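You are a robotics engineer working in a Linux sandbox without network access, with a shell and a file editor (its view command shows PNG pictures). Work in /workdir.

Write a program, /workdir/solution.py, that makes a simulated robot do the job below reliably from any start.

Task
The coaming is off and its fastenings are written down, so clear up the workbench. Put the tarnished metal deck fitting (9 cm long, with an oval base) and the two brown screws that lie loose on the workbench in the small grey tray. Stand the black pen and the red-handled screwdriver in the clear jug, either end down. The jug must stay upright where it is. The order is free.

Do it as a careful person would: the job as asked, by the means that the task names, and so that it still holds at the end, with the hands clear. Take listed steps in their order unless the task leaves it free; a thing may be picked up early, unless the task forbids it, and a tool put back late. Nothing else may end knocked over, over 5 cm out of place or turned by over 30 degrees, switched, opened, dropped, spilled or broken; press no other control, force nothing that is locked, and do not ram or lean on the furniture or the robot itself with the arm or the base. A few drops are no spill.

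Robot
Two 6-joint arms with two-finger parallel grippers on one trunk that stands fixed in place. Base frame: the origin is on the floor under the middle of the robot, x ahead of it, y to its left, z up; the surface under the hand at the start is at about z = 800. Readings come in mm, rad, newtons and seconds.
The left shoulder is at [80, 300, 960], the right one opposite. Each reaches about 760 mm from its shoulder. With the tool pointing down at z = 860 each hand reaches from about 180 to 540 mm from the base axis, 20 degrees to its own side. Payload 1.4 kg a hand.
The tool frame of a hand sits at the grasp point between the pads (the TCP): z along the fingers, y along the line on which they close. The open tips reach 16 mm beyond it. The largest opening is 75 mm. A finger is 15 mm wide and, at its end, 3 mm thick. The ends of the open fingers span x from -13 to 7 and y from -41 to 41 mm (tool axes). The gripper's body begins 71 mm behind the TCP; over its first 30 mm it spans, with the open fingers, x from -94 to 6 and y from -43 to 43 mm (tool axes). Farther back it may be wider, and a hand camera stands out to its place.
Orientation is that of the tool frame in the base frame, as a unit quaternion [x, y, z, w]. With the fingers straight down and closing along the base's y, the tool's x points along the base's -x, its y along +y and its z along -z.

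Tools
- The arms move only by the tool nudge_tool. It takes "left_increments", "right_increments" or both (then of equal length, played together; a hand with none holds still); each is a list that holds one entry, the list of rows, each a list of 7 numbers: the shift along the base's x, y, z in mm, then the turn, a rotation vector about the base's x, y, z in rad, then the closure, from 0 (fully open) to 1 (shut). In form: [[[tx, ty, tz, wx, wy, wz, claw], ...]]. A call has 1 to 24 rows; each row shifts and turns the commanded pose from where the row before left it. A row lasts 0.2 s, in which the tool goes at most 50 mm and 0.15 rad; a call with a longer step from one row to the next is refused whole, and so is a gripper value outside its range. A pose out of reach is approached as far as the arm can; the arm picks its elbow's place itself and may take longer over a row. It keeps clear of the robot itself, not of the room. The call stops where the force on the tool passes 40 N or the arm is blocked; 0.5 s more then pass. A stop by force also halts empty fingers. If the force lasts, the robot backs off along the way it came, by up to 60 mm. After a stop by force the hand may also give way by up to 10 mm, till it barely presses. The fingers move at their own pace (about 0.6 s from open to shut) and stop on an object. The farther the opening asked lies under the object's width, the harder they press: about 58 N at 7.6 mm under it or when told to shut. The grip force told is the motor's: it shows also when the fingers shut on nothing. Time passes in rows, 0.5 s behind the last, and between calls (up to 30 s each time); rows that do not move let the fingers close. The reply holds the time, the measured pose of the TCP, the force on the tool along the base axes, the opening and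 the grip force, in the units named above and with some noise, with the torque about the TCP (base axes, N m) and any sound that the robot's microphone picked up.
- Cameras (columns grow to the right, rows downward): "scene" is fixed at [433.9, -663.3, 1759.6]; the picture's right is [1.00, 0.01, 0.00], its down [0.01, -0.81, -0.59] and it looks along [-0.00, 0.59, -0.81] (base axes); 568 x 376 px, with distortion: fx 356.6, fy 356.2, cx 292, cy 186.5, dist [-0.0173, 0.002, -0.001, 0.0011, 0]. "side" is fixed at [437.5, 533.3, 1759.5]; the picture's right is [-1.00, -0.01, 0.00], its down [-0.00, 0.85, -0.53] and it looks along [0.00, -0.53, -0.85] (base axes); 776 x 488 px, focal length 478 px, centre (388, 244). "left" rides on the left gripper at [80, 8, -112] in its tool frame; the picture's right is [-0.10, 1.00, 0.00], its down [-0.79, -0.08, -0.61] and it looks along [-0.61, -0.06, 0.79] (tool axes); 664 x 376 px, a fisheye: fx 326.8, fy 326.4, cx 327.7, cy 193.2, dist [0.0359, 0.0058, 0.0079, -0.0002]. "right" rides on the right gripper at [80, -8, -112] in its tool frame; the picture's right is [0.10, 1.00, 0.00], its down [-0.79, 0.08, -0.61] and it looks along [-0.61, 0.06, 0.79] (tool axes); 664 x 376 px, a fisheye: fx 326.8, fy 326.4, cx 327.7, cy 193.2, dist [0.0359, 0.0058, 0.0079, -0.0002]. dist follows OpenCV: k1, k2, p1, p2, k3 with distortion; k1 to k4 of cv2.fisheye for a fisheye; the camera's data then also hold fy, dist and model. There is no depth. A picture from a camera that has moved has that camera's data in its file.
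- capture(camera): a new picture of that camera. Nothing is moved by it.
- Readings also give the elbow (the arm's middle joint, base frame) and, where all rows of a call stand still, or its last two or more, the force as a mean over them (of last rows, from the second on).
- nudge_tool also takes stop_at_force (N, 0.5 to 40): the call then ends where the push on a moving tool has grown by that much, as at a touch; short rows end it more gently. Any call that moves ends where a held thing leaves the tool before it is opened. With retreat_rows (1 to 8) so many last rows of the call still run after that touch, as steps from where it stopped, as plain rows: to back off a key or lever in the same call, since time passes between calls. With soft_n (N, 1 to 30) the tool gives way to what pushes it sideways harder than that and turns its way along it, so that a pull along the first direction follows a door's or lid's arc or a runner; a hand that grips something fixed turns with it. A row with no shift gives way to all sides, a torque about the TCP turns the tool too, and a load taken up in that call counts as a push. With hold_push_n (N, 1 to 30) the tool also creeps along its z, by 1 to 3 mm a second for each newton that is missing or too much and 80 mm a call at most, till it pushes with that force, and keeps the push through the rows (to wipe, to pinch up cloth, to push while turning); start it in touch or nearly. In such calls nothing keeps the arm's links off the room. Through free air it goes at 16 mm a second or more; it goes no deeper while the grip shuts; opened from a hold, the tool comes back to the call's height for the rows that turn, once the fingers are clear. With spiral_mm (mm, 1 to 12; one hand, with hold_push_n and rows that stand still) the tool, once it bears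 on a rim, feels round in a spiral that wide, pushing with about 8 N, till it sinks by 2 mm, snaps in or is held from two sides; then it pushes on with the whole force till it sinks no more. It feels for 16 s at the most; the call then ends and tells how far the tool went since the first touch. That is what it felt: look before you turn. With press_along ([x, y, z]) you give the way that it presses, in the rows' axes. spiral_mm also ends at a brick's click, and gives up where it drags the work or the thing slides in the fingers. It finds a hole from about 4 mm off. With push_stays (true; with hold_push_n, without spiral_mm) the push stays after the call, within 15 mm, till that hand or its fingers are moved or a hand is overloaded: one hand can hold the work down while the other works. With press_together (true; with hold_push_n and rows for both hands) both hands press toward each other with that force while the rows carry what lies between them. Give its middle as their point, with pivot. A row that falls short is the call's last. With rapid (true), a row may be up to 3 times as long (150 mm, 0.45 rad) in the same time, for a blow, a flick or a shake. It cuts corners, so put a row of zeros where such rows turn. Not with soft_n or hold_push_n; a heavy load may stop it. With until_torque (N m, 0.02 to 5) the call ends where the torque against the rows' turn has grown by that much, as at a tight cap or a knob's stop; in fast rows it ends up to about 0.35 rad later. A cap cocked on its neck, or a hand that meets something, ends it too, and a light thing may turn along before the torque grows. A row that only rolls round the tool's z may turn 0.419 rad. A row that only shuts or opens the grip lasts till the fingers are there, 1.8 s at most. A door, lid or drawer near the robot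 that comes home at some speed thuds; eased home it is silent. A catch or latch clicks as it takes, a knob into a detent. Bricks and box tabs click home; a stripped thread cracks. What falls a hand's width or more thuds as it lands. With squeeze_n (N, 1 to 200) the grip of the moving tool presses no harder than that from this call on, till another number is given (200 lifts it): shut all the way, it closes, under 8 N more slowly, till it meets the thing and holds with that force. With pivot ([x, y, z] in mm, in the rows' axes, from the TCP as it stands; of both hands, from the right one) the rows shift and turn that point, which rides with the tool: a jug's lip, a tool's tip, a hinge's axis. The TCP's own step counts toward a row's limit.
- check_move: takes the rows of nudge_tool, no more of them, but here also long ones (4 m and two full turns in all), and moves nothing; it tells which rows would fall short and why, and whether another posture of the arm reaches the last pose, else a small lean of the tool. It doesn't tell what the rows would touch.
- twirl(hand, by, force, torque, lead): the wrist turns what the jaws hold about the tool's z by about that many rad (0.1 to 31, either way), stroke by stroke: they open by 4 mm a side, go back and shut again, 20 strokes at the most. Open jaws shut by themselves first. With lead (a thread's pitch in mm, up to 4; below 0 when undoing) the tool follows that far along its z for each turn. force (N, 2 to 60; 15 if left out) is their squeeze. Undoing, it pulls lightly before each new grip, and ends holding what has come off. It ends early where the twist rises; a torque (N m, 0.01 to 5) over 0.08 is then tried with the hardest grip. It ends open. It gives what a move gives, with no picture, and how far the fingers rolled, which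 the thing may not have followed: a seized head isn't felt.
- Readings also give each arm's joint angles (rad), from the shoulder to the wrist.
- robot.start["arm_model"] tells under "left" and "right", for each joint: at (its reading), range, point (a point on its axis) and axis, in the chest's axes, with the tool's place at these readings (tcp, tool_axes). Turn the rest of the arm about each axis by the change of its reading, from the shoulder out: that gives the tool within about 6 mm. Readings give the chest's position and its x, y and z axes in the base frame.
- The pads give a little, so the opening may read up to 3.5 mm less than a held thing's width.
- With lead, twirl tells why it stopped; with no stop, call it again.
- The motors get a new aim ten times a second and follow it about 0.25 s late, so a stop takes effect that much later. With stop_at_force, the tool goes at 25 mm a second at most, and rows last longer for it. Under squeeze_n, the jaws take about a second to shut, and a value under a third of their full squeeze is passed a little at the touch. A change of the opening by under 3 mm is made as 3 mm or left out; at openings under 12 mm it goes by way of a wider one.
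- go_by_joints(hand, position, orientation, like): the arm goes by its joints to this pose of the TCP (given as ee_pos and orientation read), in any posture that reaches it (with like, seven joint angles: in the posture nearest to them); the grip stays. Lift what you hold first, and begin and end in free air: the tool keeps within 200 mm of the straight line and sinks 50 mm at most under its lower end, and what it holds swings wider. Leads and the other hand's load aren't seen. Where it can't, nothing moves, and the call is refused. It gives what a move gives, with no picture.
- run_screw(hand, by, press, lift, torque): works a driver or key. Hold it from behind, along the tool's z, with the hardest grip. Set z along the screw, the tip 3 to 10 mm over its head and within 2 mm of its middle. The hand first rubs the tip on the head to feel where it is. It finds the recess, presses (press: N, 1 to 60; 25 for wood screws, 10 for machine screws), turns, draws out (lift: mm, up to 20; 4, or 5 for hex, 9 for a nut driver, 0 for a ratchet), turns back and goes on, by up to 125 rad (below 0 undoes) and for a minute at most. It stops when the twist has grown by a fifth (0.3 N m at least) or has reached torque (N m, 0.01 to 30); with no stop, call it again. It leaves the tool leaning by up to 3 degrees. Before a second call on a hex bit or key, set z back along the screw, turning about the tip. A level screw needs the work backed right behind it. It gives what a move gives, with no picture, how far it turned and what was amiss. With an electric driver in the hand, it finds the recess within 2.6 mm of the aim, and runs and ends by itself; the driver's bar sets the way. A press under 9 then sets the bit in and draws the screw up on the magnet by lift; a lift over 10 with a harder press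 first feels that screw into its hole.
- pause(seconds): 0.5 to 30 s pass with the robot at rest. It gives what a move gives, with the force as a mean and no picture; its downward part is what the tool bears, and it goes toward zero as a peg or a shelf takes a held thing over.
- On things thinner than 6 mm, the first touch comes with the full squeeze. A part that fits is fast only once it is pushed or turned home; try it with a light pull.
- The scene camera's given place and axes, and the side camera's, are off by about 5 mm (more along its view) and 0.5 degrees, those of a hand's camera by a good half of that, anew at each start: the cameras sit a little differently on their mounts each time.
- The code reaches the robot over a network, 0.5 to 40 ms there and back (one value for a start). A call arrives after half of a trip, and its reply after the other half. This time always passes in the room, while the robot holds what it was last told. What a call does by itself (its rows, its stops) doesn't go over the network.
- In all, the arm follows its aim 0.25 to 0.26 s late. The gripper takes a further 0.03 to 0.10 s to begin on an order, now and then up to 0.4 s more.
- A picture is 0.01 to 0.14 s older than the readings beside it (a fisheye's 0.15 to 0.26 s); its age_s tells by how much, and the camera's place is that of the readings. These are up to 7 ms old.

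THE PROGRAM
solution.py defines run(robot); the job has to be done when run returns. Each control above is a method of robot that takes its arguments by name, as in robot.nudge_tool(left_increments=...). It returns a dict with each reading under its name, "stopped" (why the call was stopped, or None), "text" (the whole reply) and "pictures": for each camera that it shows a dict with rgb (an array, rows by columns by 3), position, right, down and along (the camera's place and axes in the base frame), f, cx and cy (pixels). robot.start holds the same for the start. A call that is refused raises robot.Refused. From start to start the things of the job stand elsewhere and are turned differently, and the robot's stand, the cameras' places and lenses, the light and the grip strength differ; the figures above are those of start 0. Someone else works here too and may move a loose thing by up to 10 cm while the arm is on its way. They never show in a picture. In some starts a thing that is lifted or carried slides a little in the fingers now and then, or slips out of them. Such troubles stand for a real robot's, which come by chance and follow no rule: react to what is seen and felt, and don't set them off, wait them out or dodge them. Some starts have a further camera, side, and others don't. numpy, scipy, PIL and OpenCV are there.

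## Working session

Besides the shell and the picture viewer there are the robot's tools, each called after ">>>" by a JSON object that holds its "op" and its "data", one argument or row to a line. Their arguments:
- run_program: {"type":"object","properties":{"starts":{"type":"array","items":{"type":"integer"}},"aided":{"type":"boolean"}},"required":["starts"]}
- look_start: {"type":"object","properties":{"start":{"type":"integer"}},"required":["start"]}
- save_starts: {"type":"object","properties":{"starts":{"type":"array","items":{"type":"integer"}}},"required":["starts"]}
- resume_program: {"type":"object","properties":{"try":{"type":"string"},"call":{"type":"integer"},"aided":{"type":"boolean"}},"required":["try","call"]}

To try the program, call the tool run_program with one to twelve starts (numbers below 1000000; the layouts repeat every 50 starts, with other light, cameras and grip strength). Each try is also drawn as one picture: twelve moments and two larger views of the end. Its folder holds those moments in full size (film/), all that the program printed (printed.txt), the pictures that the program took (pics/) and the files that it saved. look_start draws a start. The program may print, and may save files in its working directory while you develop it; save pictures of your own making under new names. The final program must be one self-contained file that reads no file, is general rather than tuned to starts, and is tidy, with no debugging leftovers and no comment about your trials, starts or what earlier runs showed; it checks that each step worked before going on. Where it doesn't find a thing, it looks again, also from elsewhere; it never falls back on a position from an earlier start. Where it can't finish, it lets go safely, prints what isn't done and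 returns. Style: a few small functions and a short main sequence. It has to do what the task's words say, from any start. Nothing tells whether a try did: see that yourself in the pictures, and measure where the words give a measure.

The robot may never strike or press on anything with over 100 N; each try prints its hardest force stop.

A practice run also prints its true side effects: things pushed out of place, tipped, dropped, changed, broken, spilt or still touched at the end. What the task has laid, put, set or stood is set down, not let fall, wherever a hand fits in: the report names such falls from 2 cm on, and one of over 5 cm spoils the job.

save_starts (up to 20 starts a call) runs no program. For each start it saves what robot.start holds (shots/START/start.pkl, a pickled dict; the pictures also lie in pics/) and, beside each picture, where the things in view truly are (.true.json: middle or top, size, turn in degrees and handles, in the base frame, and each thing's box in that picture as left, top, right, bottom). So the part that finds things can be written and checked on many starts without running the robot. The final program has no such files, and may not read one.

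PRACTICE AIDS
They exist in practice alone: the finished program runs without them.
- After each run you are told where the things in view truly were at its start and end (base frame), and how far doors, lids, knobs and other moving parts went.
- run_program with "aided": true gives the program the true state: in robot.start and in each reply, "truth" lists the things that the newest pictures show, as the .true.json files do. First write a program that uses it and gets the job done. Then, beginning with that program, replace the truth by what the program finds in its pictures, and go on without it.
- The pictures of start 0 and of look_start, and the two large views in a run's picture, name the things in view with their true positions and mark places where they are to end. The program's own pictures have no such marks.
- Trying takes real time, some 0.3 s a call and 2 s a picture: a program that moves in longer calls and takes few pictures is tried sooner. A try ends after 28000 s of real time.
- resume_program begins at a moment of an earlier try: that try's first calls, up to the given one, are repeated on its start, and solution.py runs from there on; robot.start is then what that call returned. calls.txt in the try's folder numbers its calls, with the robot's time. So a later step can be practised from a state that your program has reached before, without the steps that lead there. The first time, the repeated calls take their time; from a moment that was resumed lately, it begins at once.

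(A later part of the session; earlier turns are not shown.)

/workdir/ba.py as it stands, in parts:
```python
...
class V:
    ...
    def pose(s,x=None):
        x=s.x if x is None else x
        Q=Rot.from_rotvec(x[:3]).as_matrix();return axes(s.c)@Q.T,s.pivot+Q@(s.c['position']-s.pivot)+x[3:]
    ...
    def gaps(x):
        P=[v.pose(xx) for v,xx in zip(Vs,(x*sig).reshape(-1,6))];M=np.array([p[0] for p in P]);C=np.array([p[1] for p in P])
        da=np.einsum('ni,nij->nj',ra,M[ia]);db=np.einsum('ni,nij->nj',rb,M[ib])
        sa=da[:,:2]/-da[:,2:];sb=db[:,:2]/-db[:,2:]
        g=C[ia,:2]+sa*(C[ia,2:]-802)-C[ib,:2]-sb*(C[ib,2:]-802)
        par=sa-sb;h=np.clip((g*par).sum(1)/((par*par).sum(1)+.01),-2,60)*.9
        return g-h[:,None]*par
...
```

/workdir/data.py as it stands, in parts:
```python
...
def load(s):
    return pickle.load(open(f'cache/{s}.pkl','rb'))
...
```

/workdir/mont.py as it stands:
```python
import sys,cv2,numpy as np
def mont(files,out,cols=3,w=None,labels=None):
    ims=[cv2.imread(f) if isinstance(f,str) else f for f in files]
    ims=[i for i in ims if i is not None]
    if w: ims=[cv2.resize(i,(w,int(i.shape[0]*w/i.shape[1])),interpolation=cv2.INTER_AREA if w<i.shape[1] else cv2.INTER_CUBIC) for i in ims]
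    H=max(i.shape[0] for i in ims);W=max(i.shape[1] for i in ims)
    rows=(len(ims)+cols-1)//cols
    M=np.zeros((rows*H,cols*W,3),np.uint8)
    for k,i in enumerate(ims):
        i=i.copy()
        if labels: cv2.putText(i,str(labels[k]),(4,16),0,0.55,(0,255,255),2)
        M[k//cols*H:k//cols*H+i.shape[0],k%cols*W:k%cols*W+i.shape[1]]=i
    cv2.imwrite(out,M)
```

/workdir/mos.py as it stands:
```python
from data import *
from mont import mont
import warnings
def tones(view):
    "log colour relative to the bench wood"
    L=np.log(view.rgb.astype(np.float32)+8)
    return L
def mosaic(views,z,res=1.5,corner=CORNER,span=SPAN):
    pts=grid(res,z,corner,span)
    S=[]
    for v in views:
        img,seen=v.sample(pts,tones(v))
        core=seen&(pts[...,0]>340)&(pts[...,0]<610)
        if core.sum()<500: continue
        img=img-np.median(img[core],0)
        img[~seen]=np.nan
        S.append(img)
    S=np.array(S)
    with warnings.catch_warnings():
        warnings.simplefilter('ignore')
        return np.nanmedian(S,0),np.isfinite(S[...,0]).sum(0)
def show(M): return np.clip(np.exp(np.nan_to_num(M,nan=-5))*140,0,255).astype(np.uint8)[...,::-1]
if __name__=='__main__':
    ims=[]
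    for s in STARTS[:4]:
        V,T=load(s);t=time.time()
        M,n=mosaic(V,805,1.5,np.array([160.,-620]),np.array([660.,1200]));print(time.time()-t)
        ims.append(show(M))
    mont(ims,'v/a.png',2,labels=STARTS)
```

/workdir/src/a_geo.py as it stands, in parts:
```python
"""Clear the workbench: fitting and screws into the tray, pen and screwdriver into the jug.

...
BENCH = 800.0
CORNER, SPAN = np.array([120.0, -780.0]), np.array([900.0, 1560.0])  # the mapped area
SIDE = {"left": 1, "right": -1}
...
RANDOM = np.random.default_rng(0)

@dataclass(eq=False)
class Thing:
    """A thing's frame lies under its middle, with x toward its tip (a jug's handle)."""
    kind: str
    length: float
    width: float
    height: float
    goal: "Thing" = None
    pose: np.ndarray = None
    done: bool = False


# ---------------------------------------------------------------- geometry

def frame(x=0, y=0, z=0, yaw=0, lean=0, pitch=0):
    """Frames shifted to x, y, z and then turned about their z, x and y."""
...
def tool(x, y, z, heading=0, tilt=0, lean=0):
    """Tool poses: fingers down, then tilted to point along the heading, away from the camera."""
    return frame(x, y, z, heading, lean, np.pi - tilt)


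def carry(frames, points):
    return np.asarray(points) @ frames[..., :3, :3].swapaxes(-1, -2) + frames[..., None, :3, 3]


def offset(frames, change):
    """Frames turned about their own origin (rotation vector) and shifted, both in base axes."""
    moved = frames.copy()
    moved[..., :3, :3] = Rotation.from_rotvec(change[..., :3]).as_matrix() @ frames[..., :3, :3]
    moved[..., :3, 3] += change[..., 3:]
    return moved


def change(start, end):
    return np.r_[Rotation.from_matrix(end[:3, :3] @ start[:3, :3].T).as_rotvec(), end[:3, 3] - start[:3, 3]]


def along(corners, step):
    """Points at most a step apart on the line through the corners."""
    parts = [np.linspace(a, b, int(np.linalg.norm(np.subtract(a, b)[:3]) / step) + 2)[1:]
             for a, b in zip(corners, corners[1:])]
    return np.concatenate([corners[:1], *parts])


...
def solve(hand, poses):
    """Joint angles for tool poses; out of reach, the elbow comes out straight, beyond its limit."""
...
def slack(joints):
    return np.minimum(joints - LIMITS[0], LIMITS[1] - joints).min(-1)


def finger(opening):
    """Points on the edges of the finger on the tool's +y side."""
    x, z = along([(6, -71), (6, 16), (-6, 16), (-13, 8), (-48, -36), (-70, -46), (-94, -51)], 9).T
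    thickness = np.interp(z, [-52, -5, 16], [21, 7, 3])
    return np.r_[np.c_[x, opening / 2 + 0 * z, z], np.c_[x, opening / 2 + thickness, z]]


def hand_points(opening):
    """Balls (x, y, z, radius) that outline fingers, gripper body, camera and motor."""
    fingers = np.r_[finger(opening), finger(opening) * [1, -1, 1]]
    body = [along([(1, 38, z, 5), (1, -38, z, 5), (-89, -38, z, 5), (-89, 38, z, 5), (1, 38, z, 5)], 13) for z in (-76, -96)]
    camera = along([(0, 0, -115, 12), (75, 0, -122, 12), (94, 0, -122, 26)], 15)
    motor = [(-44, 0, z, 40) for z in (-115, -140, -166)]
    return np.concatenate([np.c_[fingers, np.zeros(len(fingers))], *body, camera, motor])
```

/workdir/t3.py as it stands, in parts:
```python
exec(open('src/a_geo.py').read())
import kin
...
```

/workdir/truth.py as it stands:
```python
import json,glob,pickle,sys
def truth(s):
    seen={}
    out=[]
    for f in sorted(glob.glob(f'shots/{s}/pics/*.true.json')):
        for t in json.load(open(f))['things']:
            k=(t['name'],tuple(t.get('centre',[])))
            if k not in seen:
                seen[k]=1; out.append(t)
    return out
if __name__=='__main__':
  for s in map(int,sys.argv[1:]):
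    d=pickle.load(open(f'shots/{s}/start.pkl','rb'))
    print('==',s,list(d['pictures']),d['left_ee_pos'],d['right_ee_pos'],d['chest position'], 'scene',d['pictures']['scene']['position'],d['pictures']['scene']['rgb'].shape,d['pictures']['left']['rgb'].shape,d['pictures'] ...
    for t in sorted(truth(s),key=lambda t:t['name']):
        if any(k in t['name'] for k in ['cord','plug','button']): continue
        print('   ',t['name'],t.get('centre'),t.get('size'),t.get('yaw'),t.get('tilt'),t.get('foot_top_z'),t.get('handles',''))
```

```bash
cd /workdir; python3 - <<'E'
s=open('src/a_geo.py').read()
a=s.index('@dataclass');b=s.index('# ---------------------------------------------------------------- geometry')
s=s[:a]+'''@dataclass(eq=False)
class Thing:
    """Its frame lies in the middle of its axis, `level` over its underside, with x toward the tip (the jug's handle)."""
    kind: str
    length: float
    width: float
    level: float
    goal: "Thing" = None
    pose: np.ndarray = None
    done: bool = False


'''+s[b:]
open('src/a_geo.py','w').write(s)
E
cat > src/d_plan.py <<'E'


# ---------------------------------------------------------------- planning

IMPOSSIBLE = 1000
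JUG_HEIGHT, TRAY_HEIGHT = 145, 32


def outline(thing):
    """Balls (x, y, z, radius) that outline the thing in its own frame."""
    l, w = thing.length / 2, thing.width / 2
    if thing.kind == "tray":
        corners = (1, 1), (1, -1), (-1, -1), (-1, 1), (1, 1)
        return along([(x * (l - 2), y * (w - 2), TRAY_HEIGHT - 2, 2) for x, y in corners], 2)
    if thing.kind == "jug":
        rim = [((w - 2) * np.cos(a), (w - 2) * np.sin(a), JUG_HEIGHT - 2, 2) for a in np.linspace(0, 2 * np.pi, 150)]
        return np.r_[rim, along([(w + 10, 0, JUG_HEIGHT - 12, 12), (w + 38, 0, JUG_HEIGHT - 12, 12)], 5)]
    body = along([(w - l, 0, 0, w), (l - w, 0, 0, w)], 8)
    return np.r_[body, body + [0, 0, 28, -3]] if thing.kind == "fitting" else body


def carry_balls(frames, balls):
    points = carry(frames, balls[:, :3])
    return np.concatenate([points, np.broadcast_to(balls[:, 3:], (*points.shape[:-1], 1))], -1)


class Room:
    """What the arm has to keep off: a height map, kept as one distance map for each height."""
    CELL = 2.0

    def __init__(self, clutter, things):
        tops = np.where(clutter, BENCH + 48, 0).astype(np.float32)
        tops[:10] = BENCH + 240  # the robot's own trunk
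        balls = np.concatenate([carry_balls(t.pose, outline(t)) for t in things])
        for x, y, z, radius in sorted(balls, key=lambda ball: ball[2] + ball[3]):
            centre = np.round(([x, y] - CORNER) / self.CELL).astype(int)[::-1]
            cv2.circle(tops, centre.tolist(), round(radius / self.CELL), 16 * round((z + radius + 4) / 16), -1)
        self.tops = np.unique(tops)[1:]
        self.gaps = self.CELL * np.stack(
            [cv2.distanceTransform((tops < top).astype(np.uint8), cv2.DIST_L2, 5) for top in self.tops], -1)

    def clearance(self, balls):
        cells = np.round((balls[..., :2] - CORNER) / self.CELL).astype(int).clip(0, np.array(self.gaps.shape[:2]) - 1)
        above = np.maximum(balls[..., 2:3].astype(np.float32) - self.tops, 0)
        return (np.sqrt((self.gaps[cells[..., 0], cells[..., 1]]**2 + above**2).min(-1)) - balls[..., 3]).min(-1)


def search(cost, bounds, rounds=16, size=200):
    """The cheapest parameters within the bounds that breeding from random samples finds, and their cost."""
    low, high = np.transpose(bounds)
    samples = RANDOM.uniform(low, high, (5 * size, len(low)))
    costs = cost(*samples.T)
    for spread in np.geomspace(0.4, 0.03, rounds):
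        best = np.argsort(costs)[:size // 5]
        mother, father = samples[RANDOM.choice(best, (2, size))]
        dice = RANDOM.random(mother.shape)
        young = np.where(dice < 0.25, father, mother) + (dice > 0.6) * RANDOM.normal(0, spread * (high - low), dice.shape)
        young = young.clip(low, high)
        samples, costs = np.r_[samples[best], young], np.r_[costs[best], cost(*young.T)]
    return samples[costs.argmin()], costs.min()


def shortfall(value, needed, wanted):
    """No cost from the wanted value up, 10 at the needed one, IMPOSSIBLE below it."""
    lack = np.maximum(wanted - value, 0) / (wanted - needed)
    return np.where(lack > 1, IMPOSSIBLE * lack, 10 * lack**2)


def descent_cost(arm, room, poses, opening, rise):
    """How hard it is to come straight down to these tool poses."""
    reach = np.minimum(slack(arm.joints(poses)), slack(arm.joints(frame(z=rise) @ poses)))
    hand = hand_points(opening)
    balls = carry_balls(poses, hand)
    over_bench = (balls[..., 2] - balls[..., 3] - BENCH)[..., hand[:, 2] < -30].min(-1)
    return shortfall(reach, 0.03, 0.3) + shortfall(room.clearance(balls), 4, 18) + shortfall(over_bench, 10, 24)


def grip_bounds(thing, to_stand):
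    """Ranges of a grip's place along the thing, side, tilt, lean and skew."""
    end = 11 - thing.length / 2
    if to_stand:
        return [(end, end + 5), (1, 1), (-0.45, -0.2), (-0.25, 0.25), (-0.15, 0.15)]
    place = {"screw": (-3, 0), "fitting": (-8, 8), "pen": (end + 5, 35), "screwdriver": (end + 5, 0)}[thing.kind]
    return [place, (0, 1), (-0.3, 0.75), (-0.35, 0.35), (-0.8, 0.8)]


def picking(arm, room, thing, pose, place, side, tilt, lean, skew):
    """Tool poses that pick up the thing at this pose, the grips (tool in the thing's frame), and their cost."""
    grips = tool(place, 0, 0, np.pi * np.round(side), tilt, lean) @ frame(z=-14)
    tips = [(x, y * (thing.width / 2 + 2), 16) for x in (-6, 6) for y in (-1, 1)]
    grips = frame(z=-thing.level - carry(grips, tips)[..., 2].min(-1)) @ grips
    poses = pose @ frame(place, yaw=skew) @ frame(-place) @ grips
    care = {"fitting": 3, "screw": 2}.get(thing.kind, 1)
    awkward = care * ((lean / 0.2)**2 + (skew / 0.35)**2) + (tilt / 0.5)**2 + ((place + 0.1 * thing.length) / 40)**2
    return poses, grips, awkward + descent_cost(arm, room, poses, thing.width + 28, 70)


class InTray:
    bounds, rise, to_stand = [(-55, 55), (-35, 35), (-np.pi, np.pi), (-0.4, 0.4), (-0.5, 0.5)], 70, False

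    def poses(self, thing, x, y, yaw, lean, pitch):
        raised = (thing.length * np.abs(np.sin(pitch)) + thing.width * np.abs(np.sin(lean))) / 2
        poses = thing.goal.pose @ frame(x, y, 2 + thing.level + raised, yaw, lean, pitch)
        central = 3 * np.exp(-(x / 45)**2 - (y / 25)**2) if thing.kind == "screw" else 0
        return poses, (raised / 4)**2 + central


class InJug:
    bounds, rise, to_stand = [(0, 24), (-np.pi, np.pi), (0, 2 * np.pi), (-0.3, 0.3), (0, 0.45)], 155, True

    def poses(self, thing, radius, bearing, yaw, lean, slant):
        x, y = thing.goal.pose[:2, 3] + np.stack([radius * np.cos(bearing), radius * np.sin(bearing)], -1)[..., :] .T.reshape(2, -1).T if 0 else (thing.goal.pose[0, 3] + radius * np.cos(bearing), thing.goal.pose[1, 3] + radius * np.sin(bearing))
        return frame(x, y, BENCH + 6, yaw, lean, np.pi / 2 - slant) @ frame(-thing.length / 2), (radius / 20)**2 + (lean / 0.2)**2


class OnBench:
    """A stop on the way, from where the arm nearest to the goal gets a good grip."""
    bounds, rise, to_stand = [(260, 560), (-450, 450), (-np.pi, np.pi), (-0.3, 0.3), (-0.15, 0.15), (0, 1)], 70, False

    def __init__(self, next_arm, room):
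        self.next_arm, self.room = next_arm, room

    def poses(self, thing, x, y, yaw, lean, pitch, side):
        raised = (thing.length * np.abs(np.sin(pitch)) + thing.width * np.abs(np.sin(lean))) / 2
        grip = (12 - thing.length / 2, 1, -0.42) if thing.goal.kind == "jug" else (0, side, 0.2)
        lying = frame(x, y, BENCH + thing.level, yaw)
        again = picking(self.next_arm, self.room, thing, lying, *grip, 0, 0)[2]
        free = shortfall(self.room.clearance(carry_balls(lying, outline(thing))), 15, 50)
        return frame(x, y, BENCH + thing.level + raised, yaw, lean, pitch), 5 + (raised / 3)**2 + again + free


def putting(arm, room, thing, grips, spot, *values):
    """Tool poses that put the gripped thing down at the spot, and their cost."""
    poses, cost = spot.poses(thing, *values)
    fit = shortfall(room.clearance(carry_balls(poses, outline(thing))), 1, 10)
    return poses @ grips, cost + fit + descent_cost(arm, room, poses @ grips, thing.width + 10, spot.rise)
E
python3 - <<'E'
s=open('/workdir/src/d_plan.py').read()
a=s.index('        x, y = thing.goal.pose[:2, 3] + np.stack');b=s.index('        return frame(x, y, BENCH + 6')
s=s[:a]+'        x, y = thing.goal.pose[0, 3] + radius * np.cos(bearing), thing.goal.pose[1, 3] + radius * np.sin(bearing)\n'+s[b:]
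open('/workdir/src/d_plan.py','w').write(s)
E
cat > devtruth.py <<'E'
# dev helpers: things and clutter from the truth list (exec after src files)
def make_things():
    tray, jug = Thing("tray", 130, 90, 0), Thing("jug", 120, 120, 0)
    return [tray, jug, Thing("screw", 37, 10, 4, tray), Thing("screw", 37, 10, 4, tray), Thing("fitting", 86, 35, 3, tray),
            Thing("pen", 132, 12, 5.5, jug), Thing("screwdriver", 133, 26, 13, jug)]
NAMES={'tray':'screw tray','jug':'measuring jug','screw':'old bronze screw','fitting':'fairlead','pen':'black pen','screwdriver':'red screwdriver'}
def true_pose(thing,t):
    yaw=np.radians(t['yaw']);P=frame(*t['centre'][:2],BENCH+thing.level,yaw)
    if thing.kind=='jug': P=P@frame(-20)
    if thing.kind=='pen': P=P@frame(yaw=np.pi)
    return P
def from_truth(T,things):
    used=set()
    for th in things:
        for i,t in enumerate(T):
            if t['name']==NAMES[th.kind] and i not in used: used.add(i);th.pose=true_pose(th,t);break
    clutter=np.zeros((450,780),np.uint8)
    for t in T:
        if t['name'] in ('battery pack','battery charger','wooden wedge'):
            l,w,_=t['size'];P=carry(frame(*t['centre'],np.radians(t['yaw'])),np.array([[l,w,0],[l,-w,0],[-l,-w,0],[-l,w,0]])/2)[:,:2]
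            cv2.fillConvexPoly(clutter,np.round((P-CORNER)/2).astype(np.int32)[:,::-1],1)
            if t['name']=='battery pack': x=t['centre'][0];clutter[int((x+140-120)/2):]=1;clutter[:int((x-290-120)/2)]=1
    return clutter>0
E
cat > t5.py <<'E'
import sys,time
for f in ('src/a_geo.py','src/d_plan.py','devtruth.py'): exec(open(f).read())
from truth import truth
class A:
    def __init__(s,h): s.hand=h
    def joints(s,T): return solve(s.hand,T)
arms=[A('left'),A('right')]
np.set_printoptions(suppress=True,precision=2,linewidth=200)
for s in map(int,sys.argv[1:]):
    things=make_things();clutter=from_truth(truth(s),things);t0=time.time();out=[]
    if any(t.pose is None for t in things): print(s,'missing',[t.kind for t in things if t.pose is None]);continue
    for th in things[2:]:
      for step in range(3):
        room=Room(clutter,things);rest=Room(clutter,[t for t in things if t is not th])
        near=lambda P:min(arms,key=lambda a:abs(P[1,3]-300*SIDE[a.hand]))
        goal=InJug() if th.goal.kind=='jug' else InTray();opts=[]
        def plan(arm,spot):
            def cost(*v):
                _,G,c=picking(arm,room,th,th.pose,*v[:5]);return c+putting(arm,rest,th,G,spot,*v[5:])[1]
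            v,c=search(cost,grip_bounds(th,spot.to_stand)+spot.bounds);return c,v,arm,spot
        opts=[plan(near(th.goal.pose),goal)]
        if opts[0][0]>15: opts+=[plan(a,OnBench(near(th.goal.pose),rest)) for a in {near(th.pose),near(th.goal.pose)}]
        c,v,arm,spot=min(opts,key=lambda o:o[0]+(8 if isinstance(o[3],OnBench) else 0))
        T,G,c1=picking(arm,room,th,th.pose,*v[:5]);T2,c2=putting(arm,rest,th,G,spot,*v[5:])
        out.append('%s:%s%s %.0f+%.0f(%.0f,%.0f)'%(th.kind[:1]+th.kind[-1],arm.hand[0],'~' if spot is not goal else '',c1,c2,room.clearance(carry_balls(T,hand_points(th.width+28))),rest.clearance(carry_balls(T2,hand_points(th.width+10)))))
        if c>IMPOSSIBLE or '-v' in sys.argv[0]: out.append(str((th.pose[:2,3],v)));break
        P=T2@np.linalg.inv(G)
        if spot.to_stand: th.pose=P@frame(66,pitch=-0.25)@frame(-66)
        else: th.pose=frame(*P[:2,3],BENCH+th.level,np.arctan2(P[1,0],P[0,0]))
        if spot is goal: break
    print(s,'%.0fs'%(time.time()-t0),' '.join(out),flush=True)
E
(python3 t5.py $(seq 0 19) > o1.txt 2>&1 & python3 t5.py $(seq 20 39) > o2.txt 2>&1; wait); cat o1.txt o2.txt
```

```text
0 8s sw:l 0+2(16,19) sw:l 14+2(4,19) fg:l~ 4+6(13,34) fg:l~ 1+5(13,54) fg:l~ 1+5(14,67) pn:r~ 2+7(13,56) pn:r 3+3(12,12) sr:r 3+8(14,7)
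1 6s sw:l 0+2(16,20) sw:l 0+2(16,18) fg:r~ 10+5(7,86) fg:l~ 1+5(13,73) fg:l~ 1+5(14,75) pn:r 11+1(6,14) sr:r~ 1+7(14,54) sr:r 3+6(15,11)
2 6s sw:l 2+2(14,17) sw:l 1+2(14,16) fg:l~ 10+5(10,52) fg:l~ 1+5(13,38) fg:l~ 1+5(14,18) pn:r~ 1+7(14,22) pn:r 2+0(14,18) sr:r 3+5(14,13)
3 5s sw:l 1+2(14,18) sw:l 1+2(14,17) fg:l~ 7+5(10,19) fg:l~ 1+5(13,61) fg:l~ 1+5(13,27) pn:r~ 3+7(13,19) pn:r 2+0(14,18) sr:r 3+5(14,14)
4 5s sw:l 1+2(14,18) sw:l 1+2(14,17) fg:l~ 17+6(8,55) fg:l~ 1+5(13,49) fg:l~ 1+5(13,48) pn:r~ 1296+17(0,59) (array([ 704., -274.]), array([  33.24,    0.46,   -0.21,    0.35,    0.16,  526.91, -135.67,   -0.85,   -0.05,   -0.14,    0.04])) sr:r 7+6(11,8)
5 9s sw:l 1+2(14,17) sw:l 1+2(15,17) fg:l~ 12+6(7,48) fg:l~ 1+5(13,67) fg:l~ 1+5(13,47) pn:r~ 5+7(12,26) pn:l 2+1(14,15) sr:r~ 1+7(14,47) sr:l 2+7(14,9)
6 5s sw:l 1+2(14,16) sw:l 1+2(15,17) fg:l~ 22+6(5,16) fg:l~ 1+5(14,26) fg:l~ 1+5(13,69) pn:r 2+0(14,15) sr:r 3+7(14,14)
7 7s sw:l 1+2(15,19) sw:l 2+2(13,17) fg:l~ 2+5(12,57) fg:l~ 1+5(13,60) fg:l~ 1+5(13,19) pn:r~ 1+7(14,79) pn:r 2+0(14,17) sr:r 3+5(14,14)
8 7s sw:l 1+2(14,18) sw:l 0+2(15,18) fg:l~ 14+6(7,36) fg:l~ 1+5(13,43) fg:l~ 1+5(13,28) pn:r~ 1+7(14,62) pn:r 2+0(14,17) sr:r 3+7(14,14)
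9 9s sw:l 1+2(14,19) sw:l 0+3(15,17) fg:l~ 7+5(10,39) fg:l~ 1+5(14,54) fg:l~ 2+5(12,52) pn:r~ 3+9(13,47) pn:l 3+1(13,14) sr:r~ 1+7(14,52) sr:l 2+8(15,7)
10 6s sw:l 1+2(15,17) sw:l 1+2(14,18) fg:l~ 12+5(9,64) fg:l~ 1+5(13,75) fg:l~ 2+5(12,61) pn:r 2+0(14,16) sr:r 3+8(13,10)
11 8s sw:l 1+2(14,19) sw:l 1+2(14,17) fg:l~ 5+5(11,20) fg:l~ 1+5(13,26) fg:l~ 2+5(12,62) pn:r~ 2+7(13,36) pn:l 2+3(14,11) sr:r~ 1+7(14,67) sr:l 2+11(14,5)
12 8s sw:l 1+2(14,17) sw:l 1+2(14,21) fg:l~ 5+5(11,70) fg:l~ 1+5(14,67) fg:l~ 1+5(14,68) pn:r~ 2+7(14,55) pn:r 2+0(14,17) sr:r~ 1+7(15,66) sr:r 3+6(14,14)
13 6s sw:l 1+2(15,17) sw:l 0+2(15,18) fg:l~ 2+5(13,76) fg:l~ 1+5(13,59) fg:l~ 1+5(13,38) pn:r~ 2+7(13,75) pn:r 2+0(14,18) sr:r 2+5(15,12)
14 6s sw:l 1+2(15,17) sw:l 1+2(14,16) fg:l~ 2+5(13,55) fg:l~ 1+5(13,49) fg:l~ 1+5(13,38) pn:r~ 1+7(14,61) pn:r 2+0(14,17) sr:r 7+8(10,8)
15 6s sw:l 1+2(15,19) sw:l 3+2(14,18) fg:l~ 5+5(12,42) fg:l~ 1+5(13,64) fg:l~ 2+5(12,64) pn:r 3+1(14,14) sr:r~ 1+7(14,67) sr:r 2+8(14,10)
16 7s sw:l 1+2(14,17) sw:l 15+2(6,19) fg:l~ 2+5(13,60) fg:l~ 1+5(13,30) fg:l~ 2+5(12,80) pn:r~ 2+7(14,45) pn:r 2+0(14,17) sr:r 6+7(12,11)
17 5s sw:l 1+2(14,18) sw:l 12+2(6,20) fg:l~ 12+6(8,20) fg:l~ 1+5(13,57) fg:l~ 1+5(13,50) pn:r 8+0(13,17) sr:r 5+10(11,9)
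18 7s sw:l 1+2(14,18) sw:l 1+2(14,18) fg:l~ 2+5(13,24) fg:l~ 1+5(13,32) fg:l~ 1+5(14,68) pn:r~ 2+7(13,54) pn:r 2+0(14,17) sr:r~ 1+7(14,76) sr:r 3+5(14,12)
19 6s sw:l 1+2(15,19) sw:l 1+2(15,16) fg:l~ 9+5(8,35) fg:l~ 1+5(13,23) fg:l~ 1+5(14,85) pn:r~ 1+7(14,46) pn:r 2+0(14,17) sr:r~ 1+7(14,63) sr:r 3+6(14,10)
20 11s sw:l 0+2(15,18) sw:l 1+2(16,18) fg:l~ 3+5(13,19) fg:l~ 1+5(13,75) fg:l~ 1+5(13,27) pn:r~ 1+7(14,63) pn:r 3+8(13,6) sr:r~ 1+7(15,77) sr:r~ 1+7(14,70) sr:r~ 1+7(15,47)
21 6s sw:l 1+2(14,17) sw:l 1+2(14,17) fg:l~ 2+5(12,50) fg:l~ 1+5(13,54) fg:l~ 1+5(13,63) pn:r~ 1+7(13,42) pn:r 3+2(13,12) sr:r 3+9(14,6)
22 4s sw:l 2+2(14,17) sw:l 1+2(14,16) fg:l~ 2+5(13,28) fg:l~ 1+5(13,60) fg:l~ 1+5(13,62) pn:r 6+1(12,15) sr:r 3+7(14,10)
23 5s sw:l 1+3(15,18) sw:l 5+3(12,16) fg:l~ 3+5(13,64) fg:l~ 1+5(13,70) fg:l~ 1+5(13,81) pn:r~ 2+7(13,34) pn:r 2+0(14,19) sr:r 2+8(15,10)
24 6s sw:l 1+2(14,19) sw:l 4+2(12,17) fg:l~ 11+6(9,22) fg:l~ 2+5(13,62) fg:l~ 1+5(13,54) pn:r~ 4+7(12,53) pn:r 2+0(14,16) sr:r 3+9(14,10)
25 9s sw:l 3+2(12,18) sw:l 1+2(14,18) fg:l~ 1+5(13,42) fg:r~ 1+5(14,32) fg:r~ 1+5(14,57) pn:r~ 2+7(13,20) pn:l 2+0(14,17) sr:r~ 1+7(14,60) sr:l 3+5(15,14)
26 7s sw:l 1+2(15,17) sw:l 0+2(16,18) fg:l~ 2+5(13,49) fg:l~ 1+5(13,47) fg:l~ 1+5(13,37) pn:r~ 1+7(14,81) pn:r 2+0(14,17) sr:r 3+5(14,13)
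27 10s sw:l 1+2(14,18) sw:l 14+3(6,17) fg:l~ 2+5(13,63) fg:l~ 1+5(13,53) fg:l~ 2+5(12,37) pn:r~ 3+7(12,43) pn:l 2+0(14,17) sr:r~ 1+7(14,40) sr:l 2+5(15,14)
28 7s sw:l 1+2(14,19) sw:l 1+2(15,19) fg:l~ 3+5(13,57) fg:l~ 1+5(14,91) fg:l~ 1+5(13,22) pn:r~ 5+9(12,25) pn:r 2+0(14,18) sr:r 5+5(13,11)
29 6s sw:l 1+2(14,17) sw:l 2+2(13,18) fg:l~ 18+5(7,17) fg:l~ 1+5(13,57) fg:l~ 2+5(13,55) pn:r 3+1(14,13) sr:r~ 1+7(14,38) sr:r 2+10(15,8)
30 9s sw:l 7+2(11,18) sw:l 1+2(14,17) fg:l~ 5+6(12,31) fg:l~ 2+5(12,35) fg:l~ 1+5(13,68) pn:r~ 3+7(13,44) pn:r 2+0(14,16) sr:r~ 1+7(15,61) sr:r 2+8(14,9)
31 7s sw:l 1+2(14,18) sw:l 0+2(16,20) fg:l~ 8+5(9,55) fg:l~ 2+5(13,56) fg:l~ 1+5(13,68) pn:r 3+0(12,16) sr:r~ 1+7(14,52) sr:r 2+5(15,13)
32 8s sw:l 1+2(14,19) sw:l 19+3(4,16) fg:l~ 2+5(13,35) fg:l~ 1+5(13,56) fg:l~ 1+5(14,49) pn:r 3+0(14,17) sr:r~ 0+7(15,49) sr:r 3+8(14,11)
33 7s sw:l 0+2(15,20) sw:l 0+2(16,18) fg:l~ 2+5(13,46) fg:l~ 1+5(13,43) fg:l~ 1+5(13,52) pn:r~ 2+7(13,42) pn:r 2+0(14,17) sr:r 3+5(15,15)
34 7s sw:l 1+2(15,18) sw:l 1+2(15,20) fg:l~ 6+5(11,27) fg:l~ 1+5(13,27) fg:l~ 1+5(13,63) pn:r~ 2+7(13,33) pn:r 3+0(13,18) sr:r 3+7(14,13)
35 9s sw:l 1+2(14,17) sw:l 1+2(14,18) fg:l~ 2+5(13,34) fg:r~ 1+5(13,57) fg:l~ 1+5(13,64) pn:r~ 2+7(14,49) pn:r 2+0(14,17) sr:r~ 1+7(14,79) sr:r 2+10(15,9)
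36 8s sw:l 1+2(14,18) sw:l 1+2(15,18) fg:l~ 9+5(8,60) fg:l~ 1+5(14,29) fg:l~ 1+5(13,40) pn:r~ 3+7(12,40) pn:l 2+0(14,17) sr:r~ 1+7(14,44) sr:l 2+8(14,10)
37 6s sw:l 4+2(13,16) sw:l 1+2(15,19) fg:l~ 1+5(13,75) fg:l~ 1+5(13,35) fg:l~ 1+5(13,44) pn:r~ 1+7(14,78) pn:r 2+0(14,18) sr:r~ 1+7(15,47) sr:r 3+7(14,13)
38 5s sw:l 1+2(14,17) sw:l 0+2(16,16) fg:l~ 3+5(13,60) fg:l~ 1+5(13,49) fg:l~ 1+5(13,30) pn:r~ 1+7(14,66) pn:r 2+0(14,17) sr:r 3+7(14,11)
39 7s sw:l 0+2(16,17) sw:l 1+2(14,16) fg:l~ 3+5(12,24) fg:l~ 1+5(14,40) fg:l~ 1+5(13,48) pn:r~ 1+7(13,54) pn:l 2+1(14,13) sr:r~ 1+7(15,53) sr:l 2+8(14,8)
```

```bash
cd /workdir; python3 - <<'E'
s=open('src/a_geo.py').read()
a=s.index('def finger(opening)')
s=s[:a]+'''def hand_outline():
    """Balls (x, y, z, radius) on the fingers' edges, the gripper's body, the camera and the motor."""
    x, z = along([(6, -71), (6, 16), (-6, 16), (-13, 8), (-48, -36), (-70, -46), (-94, -51)], 9).T
    back = np.interp(z, [-52, -5, 16], [21, 7, 3])
    fingers = np.concatenate([np.c_[x, y, z, 0 * x] for y in (back, -back, back / 20, -back / 20)])
    corners = (1, 38), (1, -38), (-89, -38), (-89, 38), (1, 38)
    body = [along([(x, y, z, 5) for x, y in corners], 13) for z in (-76, -96)]
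    camera = along([(0, 0, -115, 12), (75, 0, -122, 12), (94, 0, -122, 26)], 15)
    return np.concatenate([fingers, *body, camera, [(-44, 0, z, 40) for z in (-115, -140, -166)]])


HAND_BALLS = hand_outline()


def hand_balls(opening):
    fingers = np.sign(HAND_BALLS[:, 1]) * (HAND_BALLS[:, 3] == 0)
    return HAND_BALLS + np.multiply.outer(opening, np.outer(fingers, [0, 0.5, 0, 0]))
'''
open('src/a_geo.py','w').write(s)
s=open('src/d_plan.py').read()
s=s.replace('''    points = carry(frames, balls[:, :3])
    return np.concatenate([points, np.broadcast_to(balls[:, 3:], (*points.shape[:-1], 1))], -1)''','''    points = carry(frames, balls[..., :3])
    return np.concatenate([points, np.broadcast_to(balls[..., 3:], (*points.shape[:-1], 1))], -1)''')
s=s.replace('''    hand = hand_points(opening)
    balls = carry_balls(poses, hand)
    over_bench = (balls[..., 2] - balls[..., 3] - BENCH)[..., hand[:, 2] < -30].min(-1)''','''    balls = carry_balls(poses, hand_balls(opening))
    over_bench = (balls[..., 2] - balls[..., 3] - BENCH)[..., HAND_BALLS[:, 2] < -30].min(-1)''')
s=s.replace('''lean and skew."""
    end = 11 - thing.length / 2''','''lean, skew and opening."""
    end, opening = 11 - thing.length / 2, (thing.width + 12, min(thing.width + 40, 74))''')
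s=s.replace("(-0.15, 0.15)]\n    place","(-0.15, 0.15), opening]\n    place").replace("(-0.8, 0.8)]","(-0.8, 0.8), opening]")
s=s.replace("tilt, lean, skew):","tilt, lean, skew, opening):").replace("poses, thing.width + 28, 70)","poses, opening, 70)").replace("*grip, 0, 0)[2]","*grip, 0, 0, thing.width + 36)[2]")
open('src/d_plan.py','w').write(s)
s=open('t5.py').read()
s=s.replace('v[:5]','v[:6]').replace('v[5:]','v[6:]').replace('hand_points(th.width+28)','hand_balls(v[5])').replace('hand_points','hand_balls')
s=s.replace("        if opts[0][0]>15:","        if opts[0][0]>15 and len(sys.argv)<4: print(th.kind,opts[0][:2],[(np.linalg.inv(th.goal.pose)@t.pose)[:2,[0,3]].T for t in things[2:4]])\n        if opts[0][0]>15:")
open('t5.py','w').write(s)
E
python3 t5.py 7 4
```

```text
fitting (np.float64(59.158748347702), array([-5.95,  0.78,  0.21,  0.22,  0.06, 71.56,  0.47,  2.88, -1.93,  0.37,  0.5 ])) [array([[ -0.01,  -1.  ],
       [-26.61, -13.25]]), array([[-1.  ,  0.  ],
       [32.43, -2.79]])]
fitting (np.float64(46.94334319125619), array([-7.87,  0.31,  0.42, -0.09, -0.07, 68.71,  3.37, 15.37,  2.99, -0.28,  0.44])) [array([[ -0.01,  -1.  ],
       [-26.61, -13.25]]), array([[-1.  ,  0.  ],
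       [32.43, -2.79]])]
fitting (np.float64(48.349987346271206), array([-7.23,  0.02,  0.36,  0.06,  0.13, 74.  , 11.53, 15.71,  3.14, -0.36,  0.38])) [array([[ -0.01,  -1.  ],
       [-26.61, -13.25]]), array([[-1.  ,  0.  ],
       [32.43, -2.79]])]
pen (np.float64(3377.2476919110604), array([-50.  ,   1.  ,  -0.2 ,   0.25,  -0.15,  25.36,   3.51,  -1.6 ,   3.88,   0.1 ,   0.32])) [array([[ -0.94,   0.33],
       [-84.86, 285.47]]), array([[  0.33,   0.95],
       [-94.19, 226.25]])]
7 5s sw:l 0+2(20,18) sw:l 2+2(14,17) fg:l~ 0+5(18,77) fg:l~ 0+5(19,38) fg:l~ 0+5(18,44) pn:r~ 0+7(18,66) pn:r 2+0(20,17) sr:r 2+5(16,10)
fitting (np.float64(52.4470620638955), array([ 8.  ,  0.75,  0.75, -0.35,  0.02, 73.54,  4.42,  0.58,  0.93, -0.31, -0.37])) [array([[-1.  , -0.01],
       [34.95, -8.68]]), array([[  0.16,   0.99],
       [-28.19,  10.94]])]
fitting (np.float64(33.67826906140594), array([-7.76,  0.6 ,  0.13, -0.01, -0.1 , 71.2 , -4.51, -2.13,  0.75,  0.07,  0.43])) [array([[-1.  , -0.01],
       [34.95, -8.68]]), array([[  0.16,   0.99],
       [-28.19,  10.94]])]
fitting (np.float64(31.65621042128913), array([-6.33,  0.78,  0.03, -0.03,  0.02, 69.13,  0.46,  4.93,  0.6 ,  0.03,  0.43])) [array([[-1.  , -0.01],
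       [34.95, -8.68]]), array([[  0.16,   0.99],
       [-28.19,  10.94]])]
pen (np.float64(8760.068587078646), array([-50.  ,   1.  ,  -0.2 ,  -0.25,   0.15,  52.  ,  11.74,   0.49,   3.86,  -0.06,   0.24])) [array([[  0.07,  -1.  ],
       [-66.78, 279.47]]), array([[ -1.  ,   0.09],
       [-81.95, 215.12]])]
screwdriver (np.float64(16.289618094613093), array([-54.66,   1.  ,  -0.2 ,  -0.25,   0.14,  66.  ,  20.85,   2.86,   3.69,  -0.14,   0.27])) [array([[  0.07,  -1.  ],
       [-66.78, 279.47]]), array([[ -1.  ,   0.09],
       [-81.95, 215.12]])]
4 6s sw:l 0+2(20,18) sw:l 0+2(18,16) fg:l~ 15+5(11,34) fg:l~ 0+5(18,72) fg:l~ 0+5(18,67) pn:r~ 11+13(10,35) pn:r 1+3(18,11) sr:r~ 0+7(20,79) sr:r 2+9(20,5)
```

```bash
cd /workdir; cat > probe2.py <<'E'
def run(robot):
    h='right';S={'r':robot.start}
    def read(): 
        T=np.eye(4);T[:3,3]=S['r'][h+'_ee_pos'];T[:3,:3]=Rotation.from_quat(S['r'][h+'_orientation']).as_matrix();return T
    S['aim']=read()
    def play(aims,claw=0.5,tag='',**kw):
        rows=[]
        for a in aims:
            c=change(S['aim'],a);rows.append([*c[3:].tolist(),*c[:3].tolist(),claw]);S['aim']=a
        S['r']=robot.nudge_tool(**{h+'_increments':[rows]},**kw);c=change(S['aim'],read())
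        print(tag,'aim',S['aim'][:3,3].round(1),'lag',c[3:].round(1),np.degrees(c[:3]).round(1),'F',S['r'][h+'_ft_force'],S['r']['stopped'])
    def line(T,n,**kw):
        c=change(S['aim'],T);A=S['aim'];play([offset(A,c*t) for t in np.linspace(0,1,n+1)[1:]],**kw)
    for x,y,tilt in ((400,-480,0),(600,-250,0.6)):
        line(frame(z=900-S['aim'][2,3])@S['aim'],4,tag='up')
        H=tool(x,y,880,np.arctan2(y+300,x-60),tilt)
        line(frame(z=20)@H,16,tag='go');line(H,2,tag='hover')
        for i in range(3): line(offset(S['aim'],change(read(),H)),1,tag='settle')
        line(frame(z=-45)@S['aim'],4,tag='down')
        H=frame(z=-45)@H;print('miss',change(H,read())[3:].round(1))
        line(frame(z=-45)@S['aim'],9,tag='touch',stop_at_force=5)
        if tilt==0: print(S['r']['text'])
        z=read()[:3,3];play([S['aim']]*3,tag='still');print(z,read()[:3,3])
        line(frame(z=40)@S['aim'],3,tag='lift');print(read()[:3,3])
        S['aim']=read()
E
cat src/a_geo.py probe2.py > solution.py; python3 truth.py 3 | grep -v wedge
```

```text
== 3 ['scene', 'right', 'left', 'side'] [393.7, 297.6, 889.0] [398.6, -299.7, 885.4] [0.0, -0.1, 960.0] scene [ 245.2 -604.9 1773.8] (376, 568, 3) (376, 664, 3) 326.8
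    aft toe rail [738.0, 243.0, 819.0] [641.0, 32.0, 38.0] 90.0 0 [800.0, 838.0] 
    battery charger [610.0, -585.0, 824.0] [150.0, 100.0, 49.0] 90.0 0 [800.0, 849.0] 
    battery pack [580.0, -440.0, 822.0] [114.0, 76.0, 44.0] 180.0 180 [800.0, 844.0] 
    black pen [628.0, -356.0, 806.0] [132.0, 14.0, 11.0] -160.0 0 [800.0, 811.0] 
    fairlead [654.0, 137.0, 820.0] [86.0, 35.0, 47.0] 153.0 3 [796.0, 845.0] 
    forward toe rail [738.0, -402.0, 819.0] [642.0, 32.0, 38.0] 90.0 0 [800.0, 838.0] 
    measuring jug [595.0, -100.0, 872.0] [173.0, 120.0, 145.0] 0.0 0 [800.0, 945.0] [[675.0, -100.0, 880.0]]
    old bronze screw [448.0, -6.0, 805.0] [37.0, 10.0, 10.0] 154.0 0 [799.0, 810.0] 
    old bronze screw [348.0, 226.0, 805.0] [37.0, 10.0, 10.0] 82.0 0 [799.0, 810.0] 
    red screwdriver [387.0, -297.0, 813.0] [133.0, 26.0, 26.0] 95.0 0 [800.0, 826.0] 
    sanding block [805.0, 260.0, 815.0] [110.0, 62.0, 30.0] 92.0 0 [800.0, 830.0] 
    screw tray [463.0, 240.0, 816.0] [130.0, 90.0, 32.0] 9.0 0 [800.0, 832.0] 
```

>>> {"op": "run_program", "data": {
  "starts": [3],
  "aided": true
}}

```text
start 3: the program ran to its end; ended at 27 s after 20 calls; force stops 0; side effects: none; picture: runs/008_start3/film.png
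truly, at the start (base frame, mm): red screwdriver middle [387.0, -297.0, 813.0], turned 95.0 degrees; measuring jug middle [595.0, -100.0, 872.0], turned 0.0 degrees; black pen middle [628.0, -356.0, 806.0], turned -160.0 degrees; old bronze screw middle [448.0, -6.0, 805.0], turned 154.0 degrees; screw tray middle [463.0, 240.0, 816.0], turned 9.0 degrees; old bronze screw middle [348.0, 226.0, 805.0], turned 82.0 degrees; fairlead middle [654.0, 137.0, 820.0], turned 153.0 degrees; spare pack release button middle [523.0, -440.0, 825.0], slid to -0.0 (shut 0.0, open 4.0); wooden wedge middle [620.0, 290.0, 809.0], turned -180.0 degrees; wooden wedge middle [620.0, 336.0, 809.0], turned -180.0 degrees; battery pack middle [580.0, -440.0, 822.0], turned 180.0 degrees; wooden wedge middle [620.0, 382.0, 809.0], turned -180.0 degrees; aft toe rail middle [738.0, 243.0, 819.0], turned 90.0 degrees; forward toe rail middle [738.0, -402.0, 819.0], turned 90.0 degrees; battery charger middle [610.0, -585.0, 824.0], turned 90.0 degrees; sanding block middle [805.0, 260.0, 815.0], turned 92.0 degrees
truly, at the end (base frame, mm): red screwdriver middle [387.0, -297.0, 813.0], turned 95.0 degrees; measuring jug middle [595.0, -100.0, 872.0], turned 0.0 degrees; black pen middle [628.0, -356.0, 806.0], turned -160.0 degrees; old bronze screw middle [448.0, -6.0, 805.0], turned 154.0 degrees; screw tray middle [463.0, 240.0, 816.0], turned 9.0 degrees; old bronze screw middle [348.0, 226.0, 805.0], turned 82.0 degrees; fairlead middle [654.0, 137.0, 820.0], turned 153.0 degrees; battery pack middle [580.0, -440.0, 822.0], turned 180.0 degrees; spare pack release button middle [523.0, -440.0, 825.0], slid to -0.0 (shut 0.0, open 4.0); forward toe rail middle [738.0, -402.0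, 819.0], turned 90.0 degrees; wooden wedge middle [620.0, 290.0, 809.0], turned -180.0 degrees; wooden wedge middle [620.0, 336.0, 809.0], turned -180.0 degrees; wooden wedge middle [620.0, 382.0, 809.0], turned -180.0 degrees; rubber mallet middle [845.0, -440.0, 825.0], turned 93.0 degrees; battery charger middle [610.0, -585.0, 824.0], turned 90.0 degrees; long screwdriver middle [795.0, -31.0, 813.0], turned -92.0 degrees
truly, parts that move: spare pack release button slides from 0 (shut) to 4 (open) mm: -0 at the start, -0 to -0 on the way, -0 at the end
nged by as much as was asked; the commanded pose now lies on the row's line, as far along as the tool got
time_s: 11.2
left_ee_pos: [393.7, 297.5, 889.0]
left_orientation: [0.004, 1.0, -0.004, -0.006]
left_ft_force: [-0.4, -0.8, 0.0]
left_wrist_torque: [0.02, 0.01, 0.0]
left_gripper_width: 75.0
left_grip_force: 0.1
left_joint angles: [0.003, 0.463, 0.0, 1.621, 1.072, 1.564, -0.005]
left_elbow: [198.1, 299.0, 1196.1]
right_ee_pos: [401.9, -481.2, 817.3]
right_orientation: [0.244, 0.97, 0.001, -0.001]
right_ft_force: [-2.6, 1.3, 0.4]
right_wrist_torque: [0.0, -0.09, 0.04]
right_gripper_width: 38.1
right_grip_force: 0.0
right_joint angles: [-0.489, 0.742, 0.0, 1.464, 0.937, 1.569, 0.003]
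right_elbow: [235.0, -392.9, 1154.9]
right joints allow a turn about the tool's z of: [2.094, -2.094]
chest position: [0.0, -0.1, 960.0]
chest axes: [[1.0, 0.0, 0.0], [0.0, 1.0, 0.0], [0.0, 0.0, 1.0]]
stopped in row 6 (right hand): the force on the tool changed by as much as was asked; the commanded pose now lies on the row's line, as far along as the tool got
still aim [ 400.6 -480.7  785.7] lag [ 0.4 -0.6 31.6] [ 0.1 -0.2  0.2] F [-1.2, 0.6, -0.7] None
[ 401.9 -481.2  817.3] [ 401.  -481.3  817.3]
lift aim [ 400.6 -480.7  825.7] lag [-1.9  1.1 23.2] [0.6 0.7 0.2] F [0.4, -0.3, -1.7] None
[ 398.7 -479.6  848.9]
up aim [ 398.7 -479.6  900. ] lag [ 1.1 -0.5 -0.7] [0.  0.1 0. ] F [-0.4, 0.2, -1.4] None
go aim [ 600. -250.  900.] lag [-0.8 -2.5 10.6] [ 0.4 -0.9 -0.6] F [1.8, -1.0, 1.1] None
hover aim [ 600. -250.  880.] lag [ 2.7 -1.9 15.9] [ 0.5 -1.7 -0.6] F [0.1, -1.2, 2.5] None
settle aim [ 597.3 -248.1  864.1] lag [ 2.6 -2.6 11.4] [ 0.3 -1.5 -0.5] F [-2.3, -0.4, 0.9] None
settle aim [ 597.4 -247.4  868.6] lag [ 1.7 -2.2  7.9] [ 0.1 -1.  -0.5] F [-5.6, -0.8, -1.2] None
settle aim [ 598.3 -247.8  872.1] lag [ 2.3 -2.2  5.3] [-0.  -0.9 -0.3] F [8.8, 1.2, 0.6] None
down aim [ 598.3 -247.8  827.1] lag [ 4.2 -1.6 14.4] [ 0.  -1.7 -0.4] F [0.4, 0.1, 1.9] None
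miss [2.5 0.6 6.5]
touch aim [ 598.3 -247.8  782.1] lag [ 4.2 -2.1 38.4] [ 0.  -1.8 -0.4] F [-4.0, -0.8, -0.1] stopped in row 7 (right hand): the force on the tool changed by as much as was asked; the commanded pose now lies on the row's line, as far along as the tool got
still aim [ 598.3 -247.8  782.1] lag [ 3.3 -2.  40.1] [ 0.  -1.3 -0.4] F [-0.6, 0.0, -0.3] None
[ 602.5 -249.9  820.5] [ 601.6 -249.8  822.2]
lift aim [ 598.3 -247.8  822.1] lag [ 0.  -2.  28.1] [-0.1 -0.4 -0.3] F [0.6, 0.0, -1.7] None
[ 598.3 -249.8  850.2]
```

```bash
cd /workdir; head -12 runs/008_start3/printed.txt | cut -c1-250; cat runs/008_start3/calls.txt | cut -c1-120
```

```text
up aim [ 398.6 -299.7  900. ] lag [-2.2  0.7 -6.3] [0.1 0.9 0.1] F [-3.2, -0.3, -3.0] None
go aim [ 400. -480.  900.] lag [1.  0.1 0.8] [-0.3 -0.3  0.5] F [-5.6, 3.5, -0.6] None
hover aim [ 400. -480.  880.] lag [ 1.5 -0.3  5.6] [-0.4 -0.5  0.5] F [0.8, 0.6, 1.6] None
settle aim [ 398.5 -479.7  874.4] lag [ 0.3 -0.7  5.3] [-0.3 -0.6  0.4] F [1.9, -0.2, 1.7] None
settle aim [ 399.7 -479.3  874.7] lag [-0.6  0.7  4.3] [-0.1 -0.4  0.5] F [-5.7, 3.6, -0.3] None
settle aim [ 400.6 -480.7  875.7] lag [-0.5  0.1  2.6] [-0.  -0.5  0.1] F [3.6, -1.6, 1.8] None
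down aim [ 400.6 -480.7  830.7] lag [ 2.4 -0.9  5.1] [-0.2 -0.8  0.2] F [-0.9, 0.5, 1.6] None
miss [ 3.  -1.6  0.8]
touch aim [ 400.6 -480.7  785.7] lag [ 1.3 -0.5 31.6] [ 0.  -0.4  0.2] F [-2.6, 1.3, 0.4] stopped in row 6 (right hand): the force on the tool changed by as much as was asked; the commanded pose now lies on the row's line, as far along as the tool go
time_s: 11.2
left_ee_pos: [393.7, 297.5, 889.0]
left_orientation: [0.004, 1.0, -0.004, -0.006]
1 1.4 s nudge_tool
2 5.1 s nudge_tool
3 6.0 s nudge_tool
4 6.7 s nudge_tool
5 7.4 s nudge_tool
6 8.1 s nudge_tool
7 9.4 s nudge_tool
8 11.2 s nudge_tool
9 12.3 s nudge_tool
10 13.4 s nudge_tool
11 14.7 s nudge_tool
12 18.5 s nudge_tool
13 19.4 s nudge_tool
14 20.1 s nudge_tool
15 20.8 s nudge_tool
16 21.7 s nudge_tool
17 23.0 s nudge_tool
18 25.0 s nudge_tool
19 26.1 s nudge_tool
20 27.2 s nudge_tool
```

```bash
cd /workdir
cat > t6.py <<'E'
from mos import *
import matplotlib
E
python3 -c "import matplotlib" 2>&1; cat > t6.py <<'E'
from mos import *
rows=[]
for s in (52,61,63,69):
    V,T=load(s)
    M,n=mosaic(V,805,2,np.array([160.,-560]),np.array([660.,1060]));M=np.nan_to_num(M)
    lum=M.mean(-1);blue=M[...,2]-M[...,0];green=M[...,1]-(M[...,0]+M[...,2])/2
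    g=lambda a,k:cv2.cvtColor(np.clip(128+k*a,0,255).astype(np.uint8),cv2.COLOR_GRAY2BGR)
    rows+=[show(M),g(blue+.5*lum,300),g(green,900)]
    core=(slice(90,220),slice(150,400));A=np.c_[lum[core].ravel(),blue[core].ravel()];A=A[(np.abs(A[:,0])<.4)&(np.abs(A[:,1])<.3)];print(s,np.polyfit(A[:,0],A[:,1],1),A.std(0))
mont(rows,'v/a.png',3)
E
python3 t6.py
```

```text
Traceback (most recent call last):
  File "<string>", line 1, in <module>
    import matplotlib
ModuleNotFoundError: No module named 'matplotlib'
52 [-0.40392469 -0.01635955] [0.0952431  0.08536194]
61 [-0.2242349  -0.00273201] [0.0885746  0.06216901]
63 [-0.42147221 -0.02274813] [0.12258333 0.08737182]
69 [-0.59369715 -0.0140279 ] [0.11065382 0.0971439 ]
```

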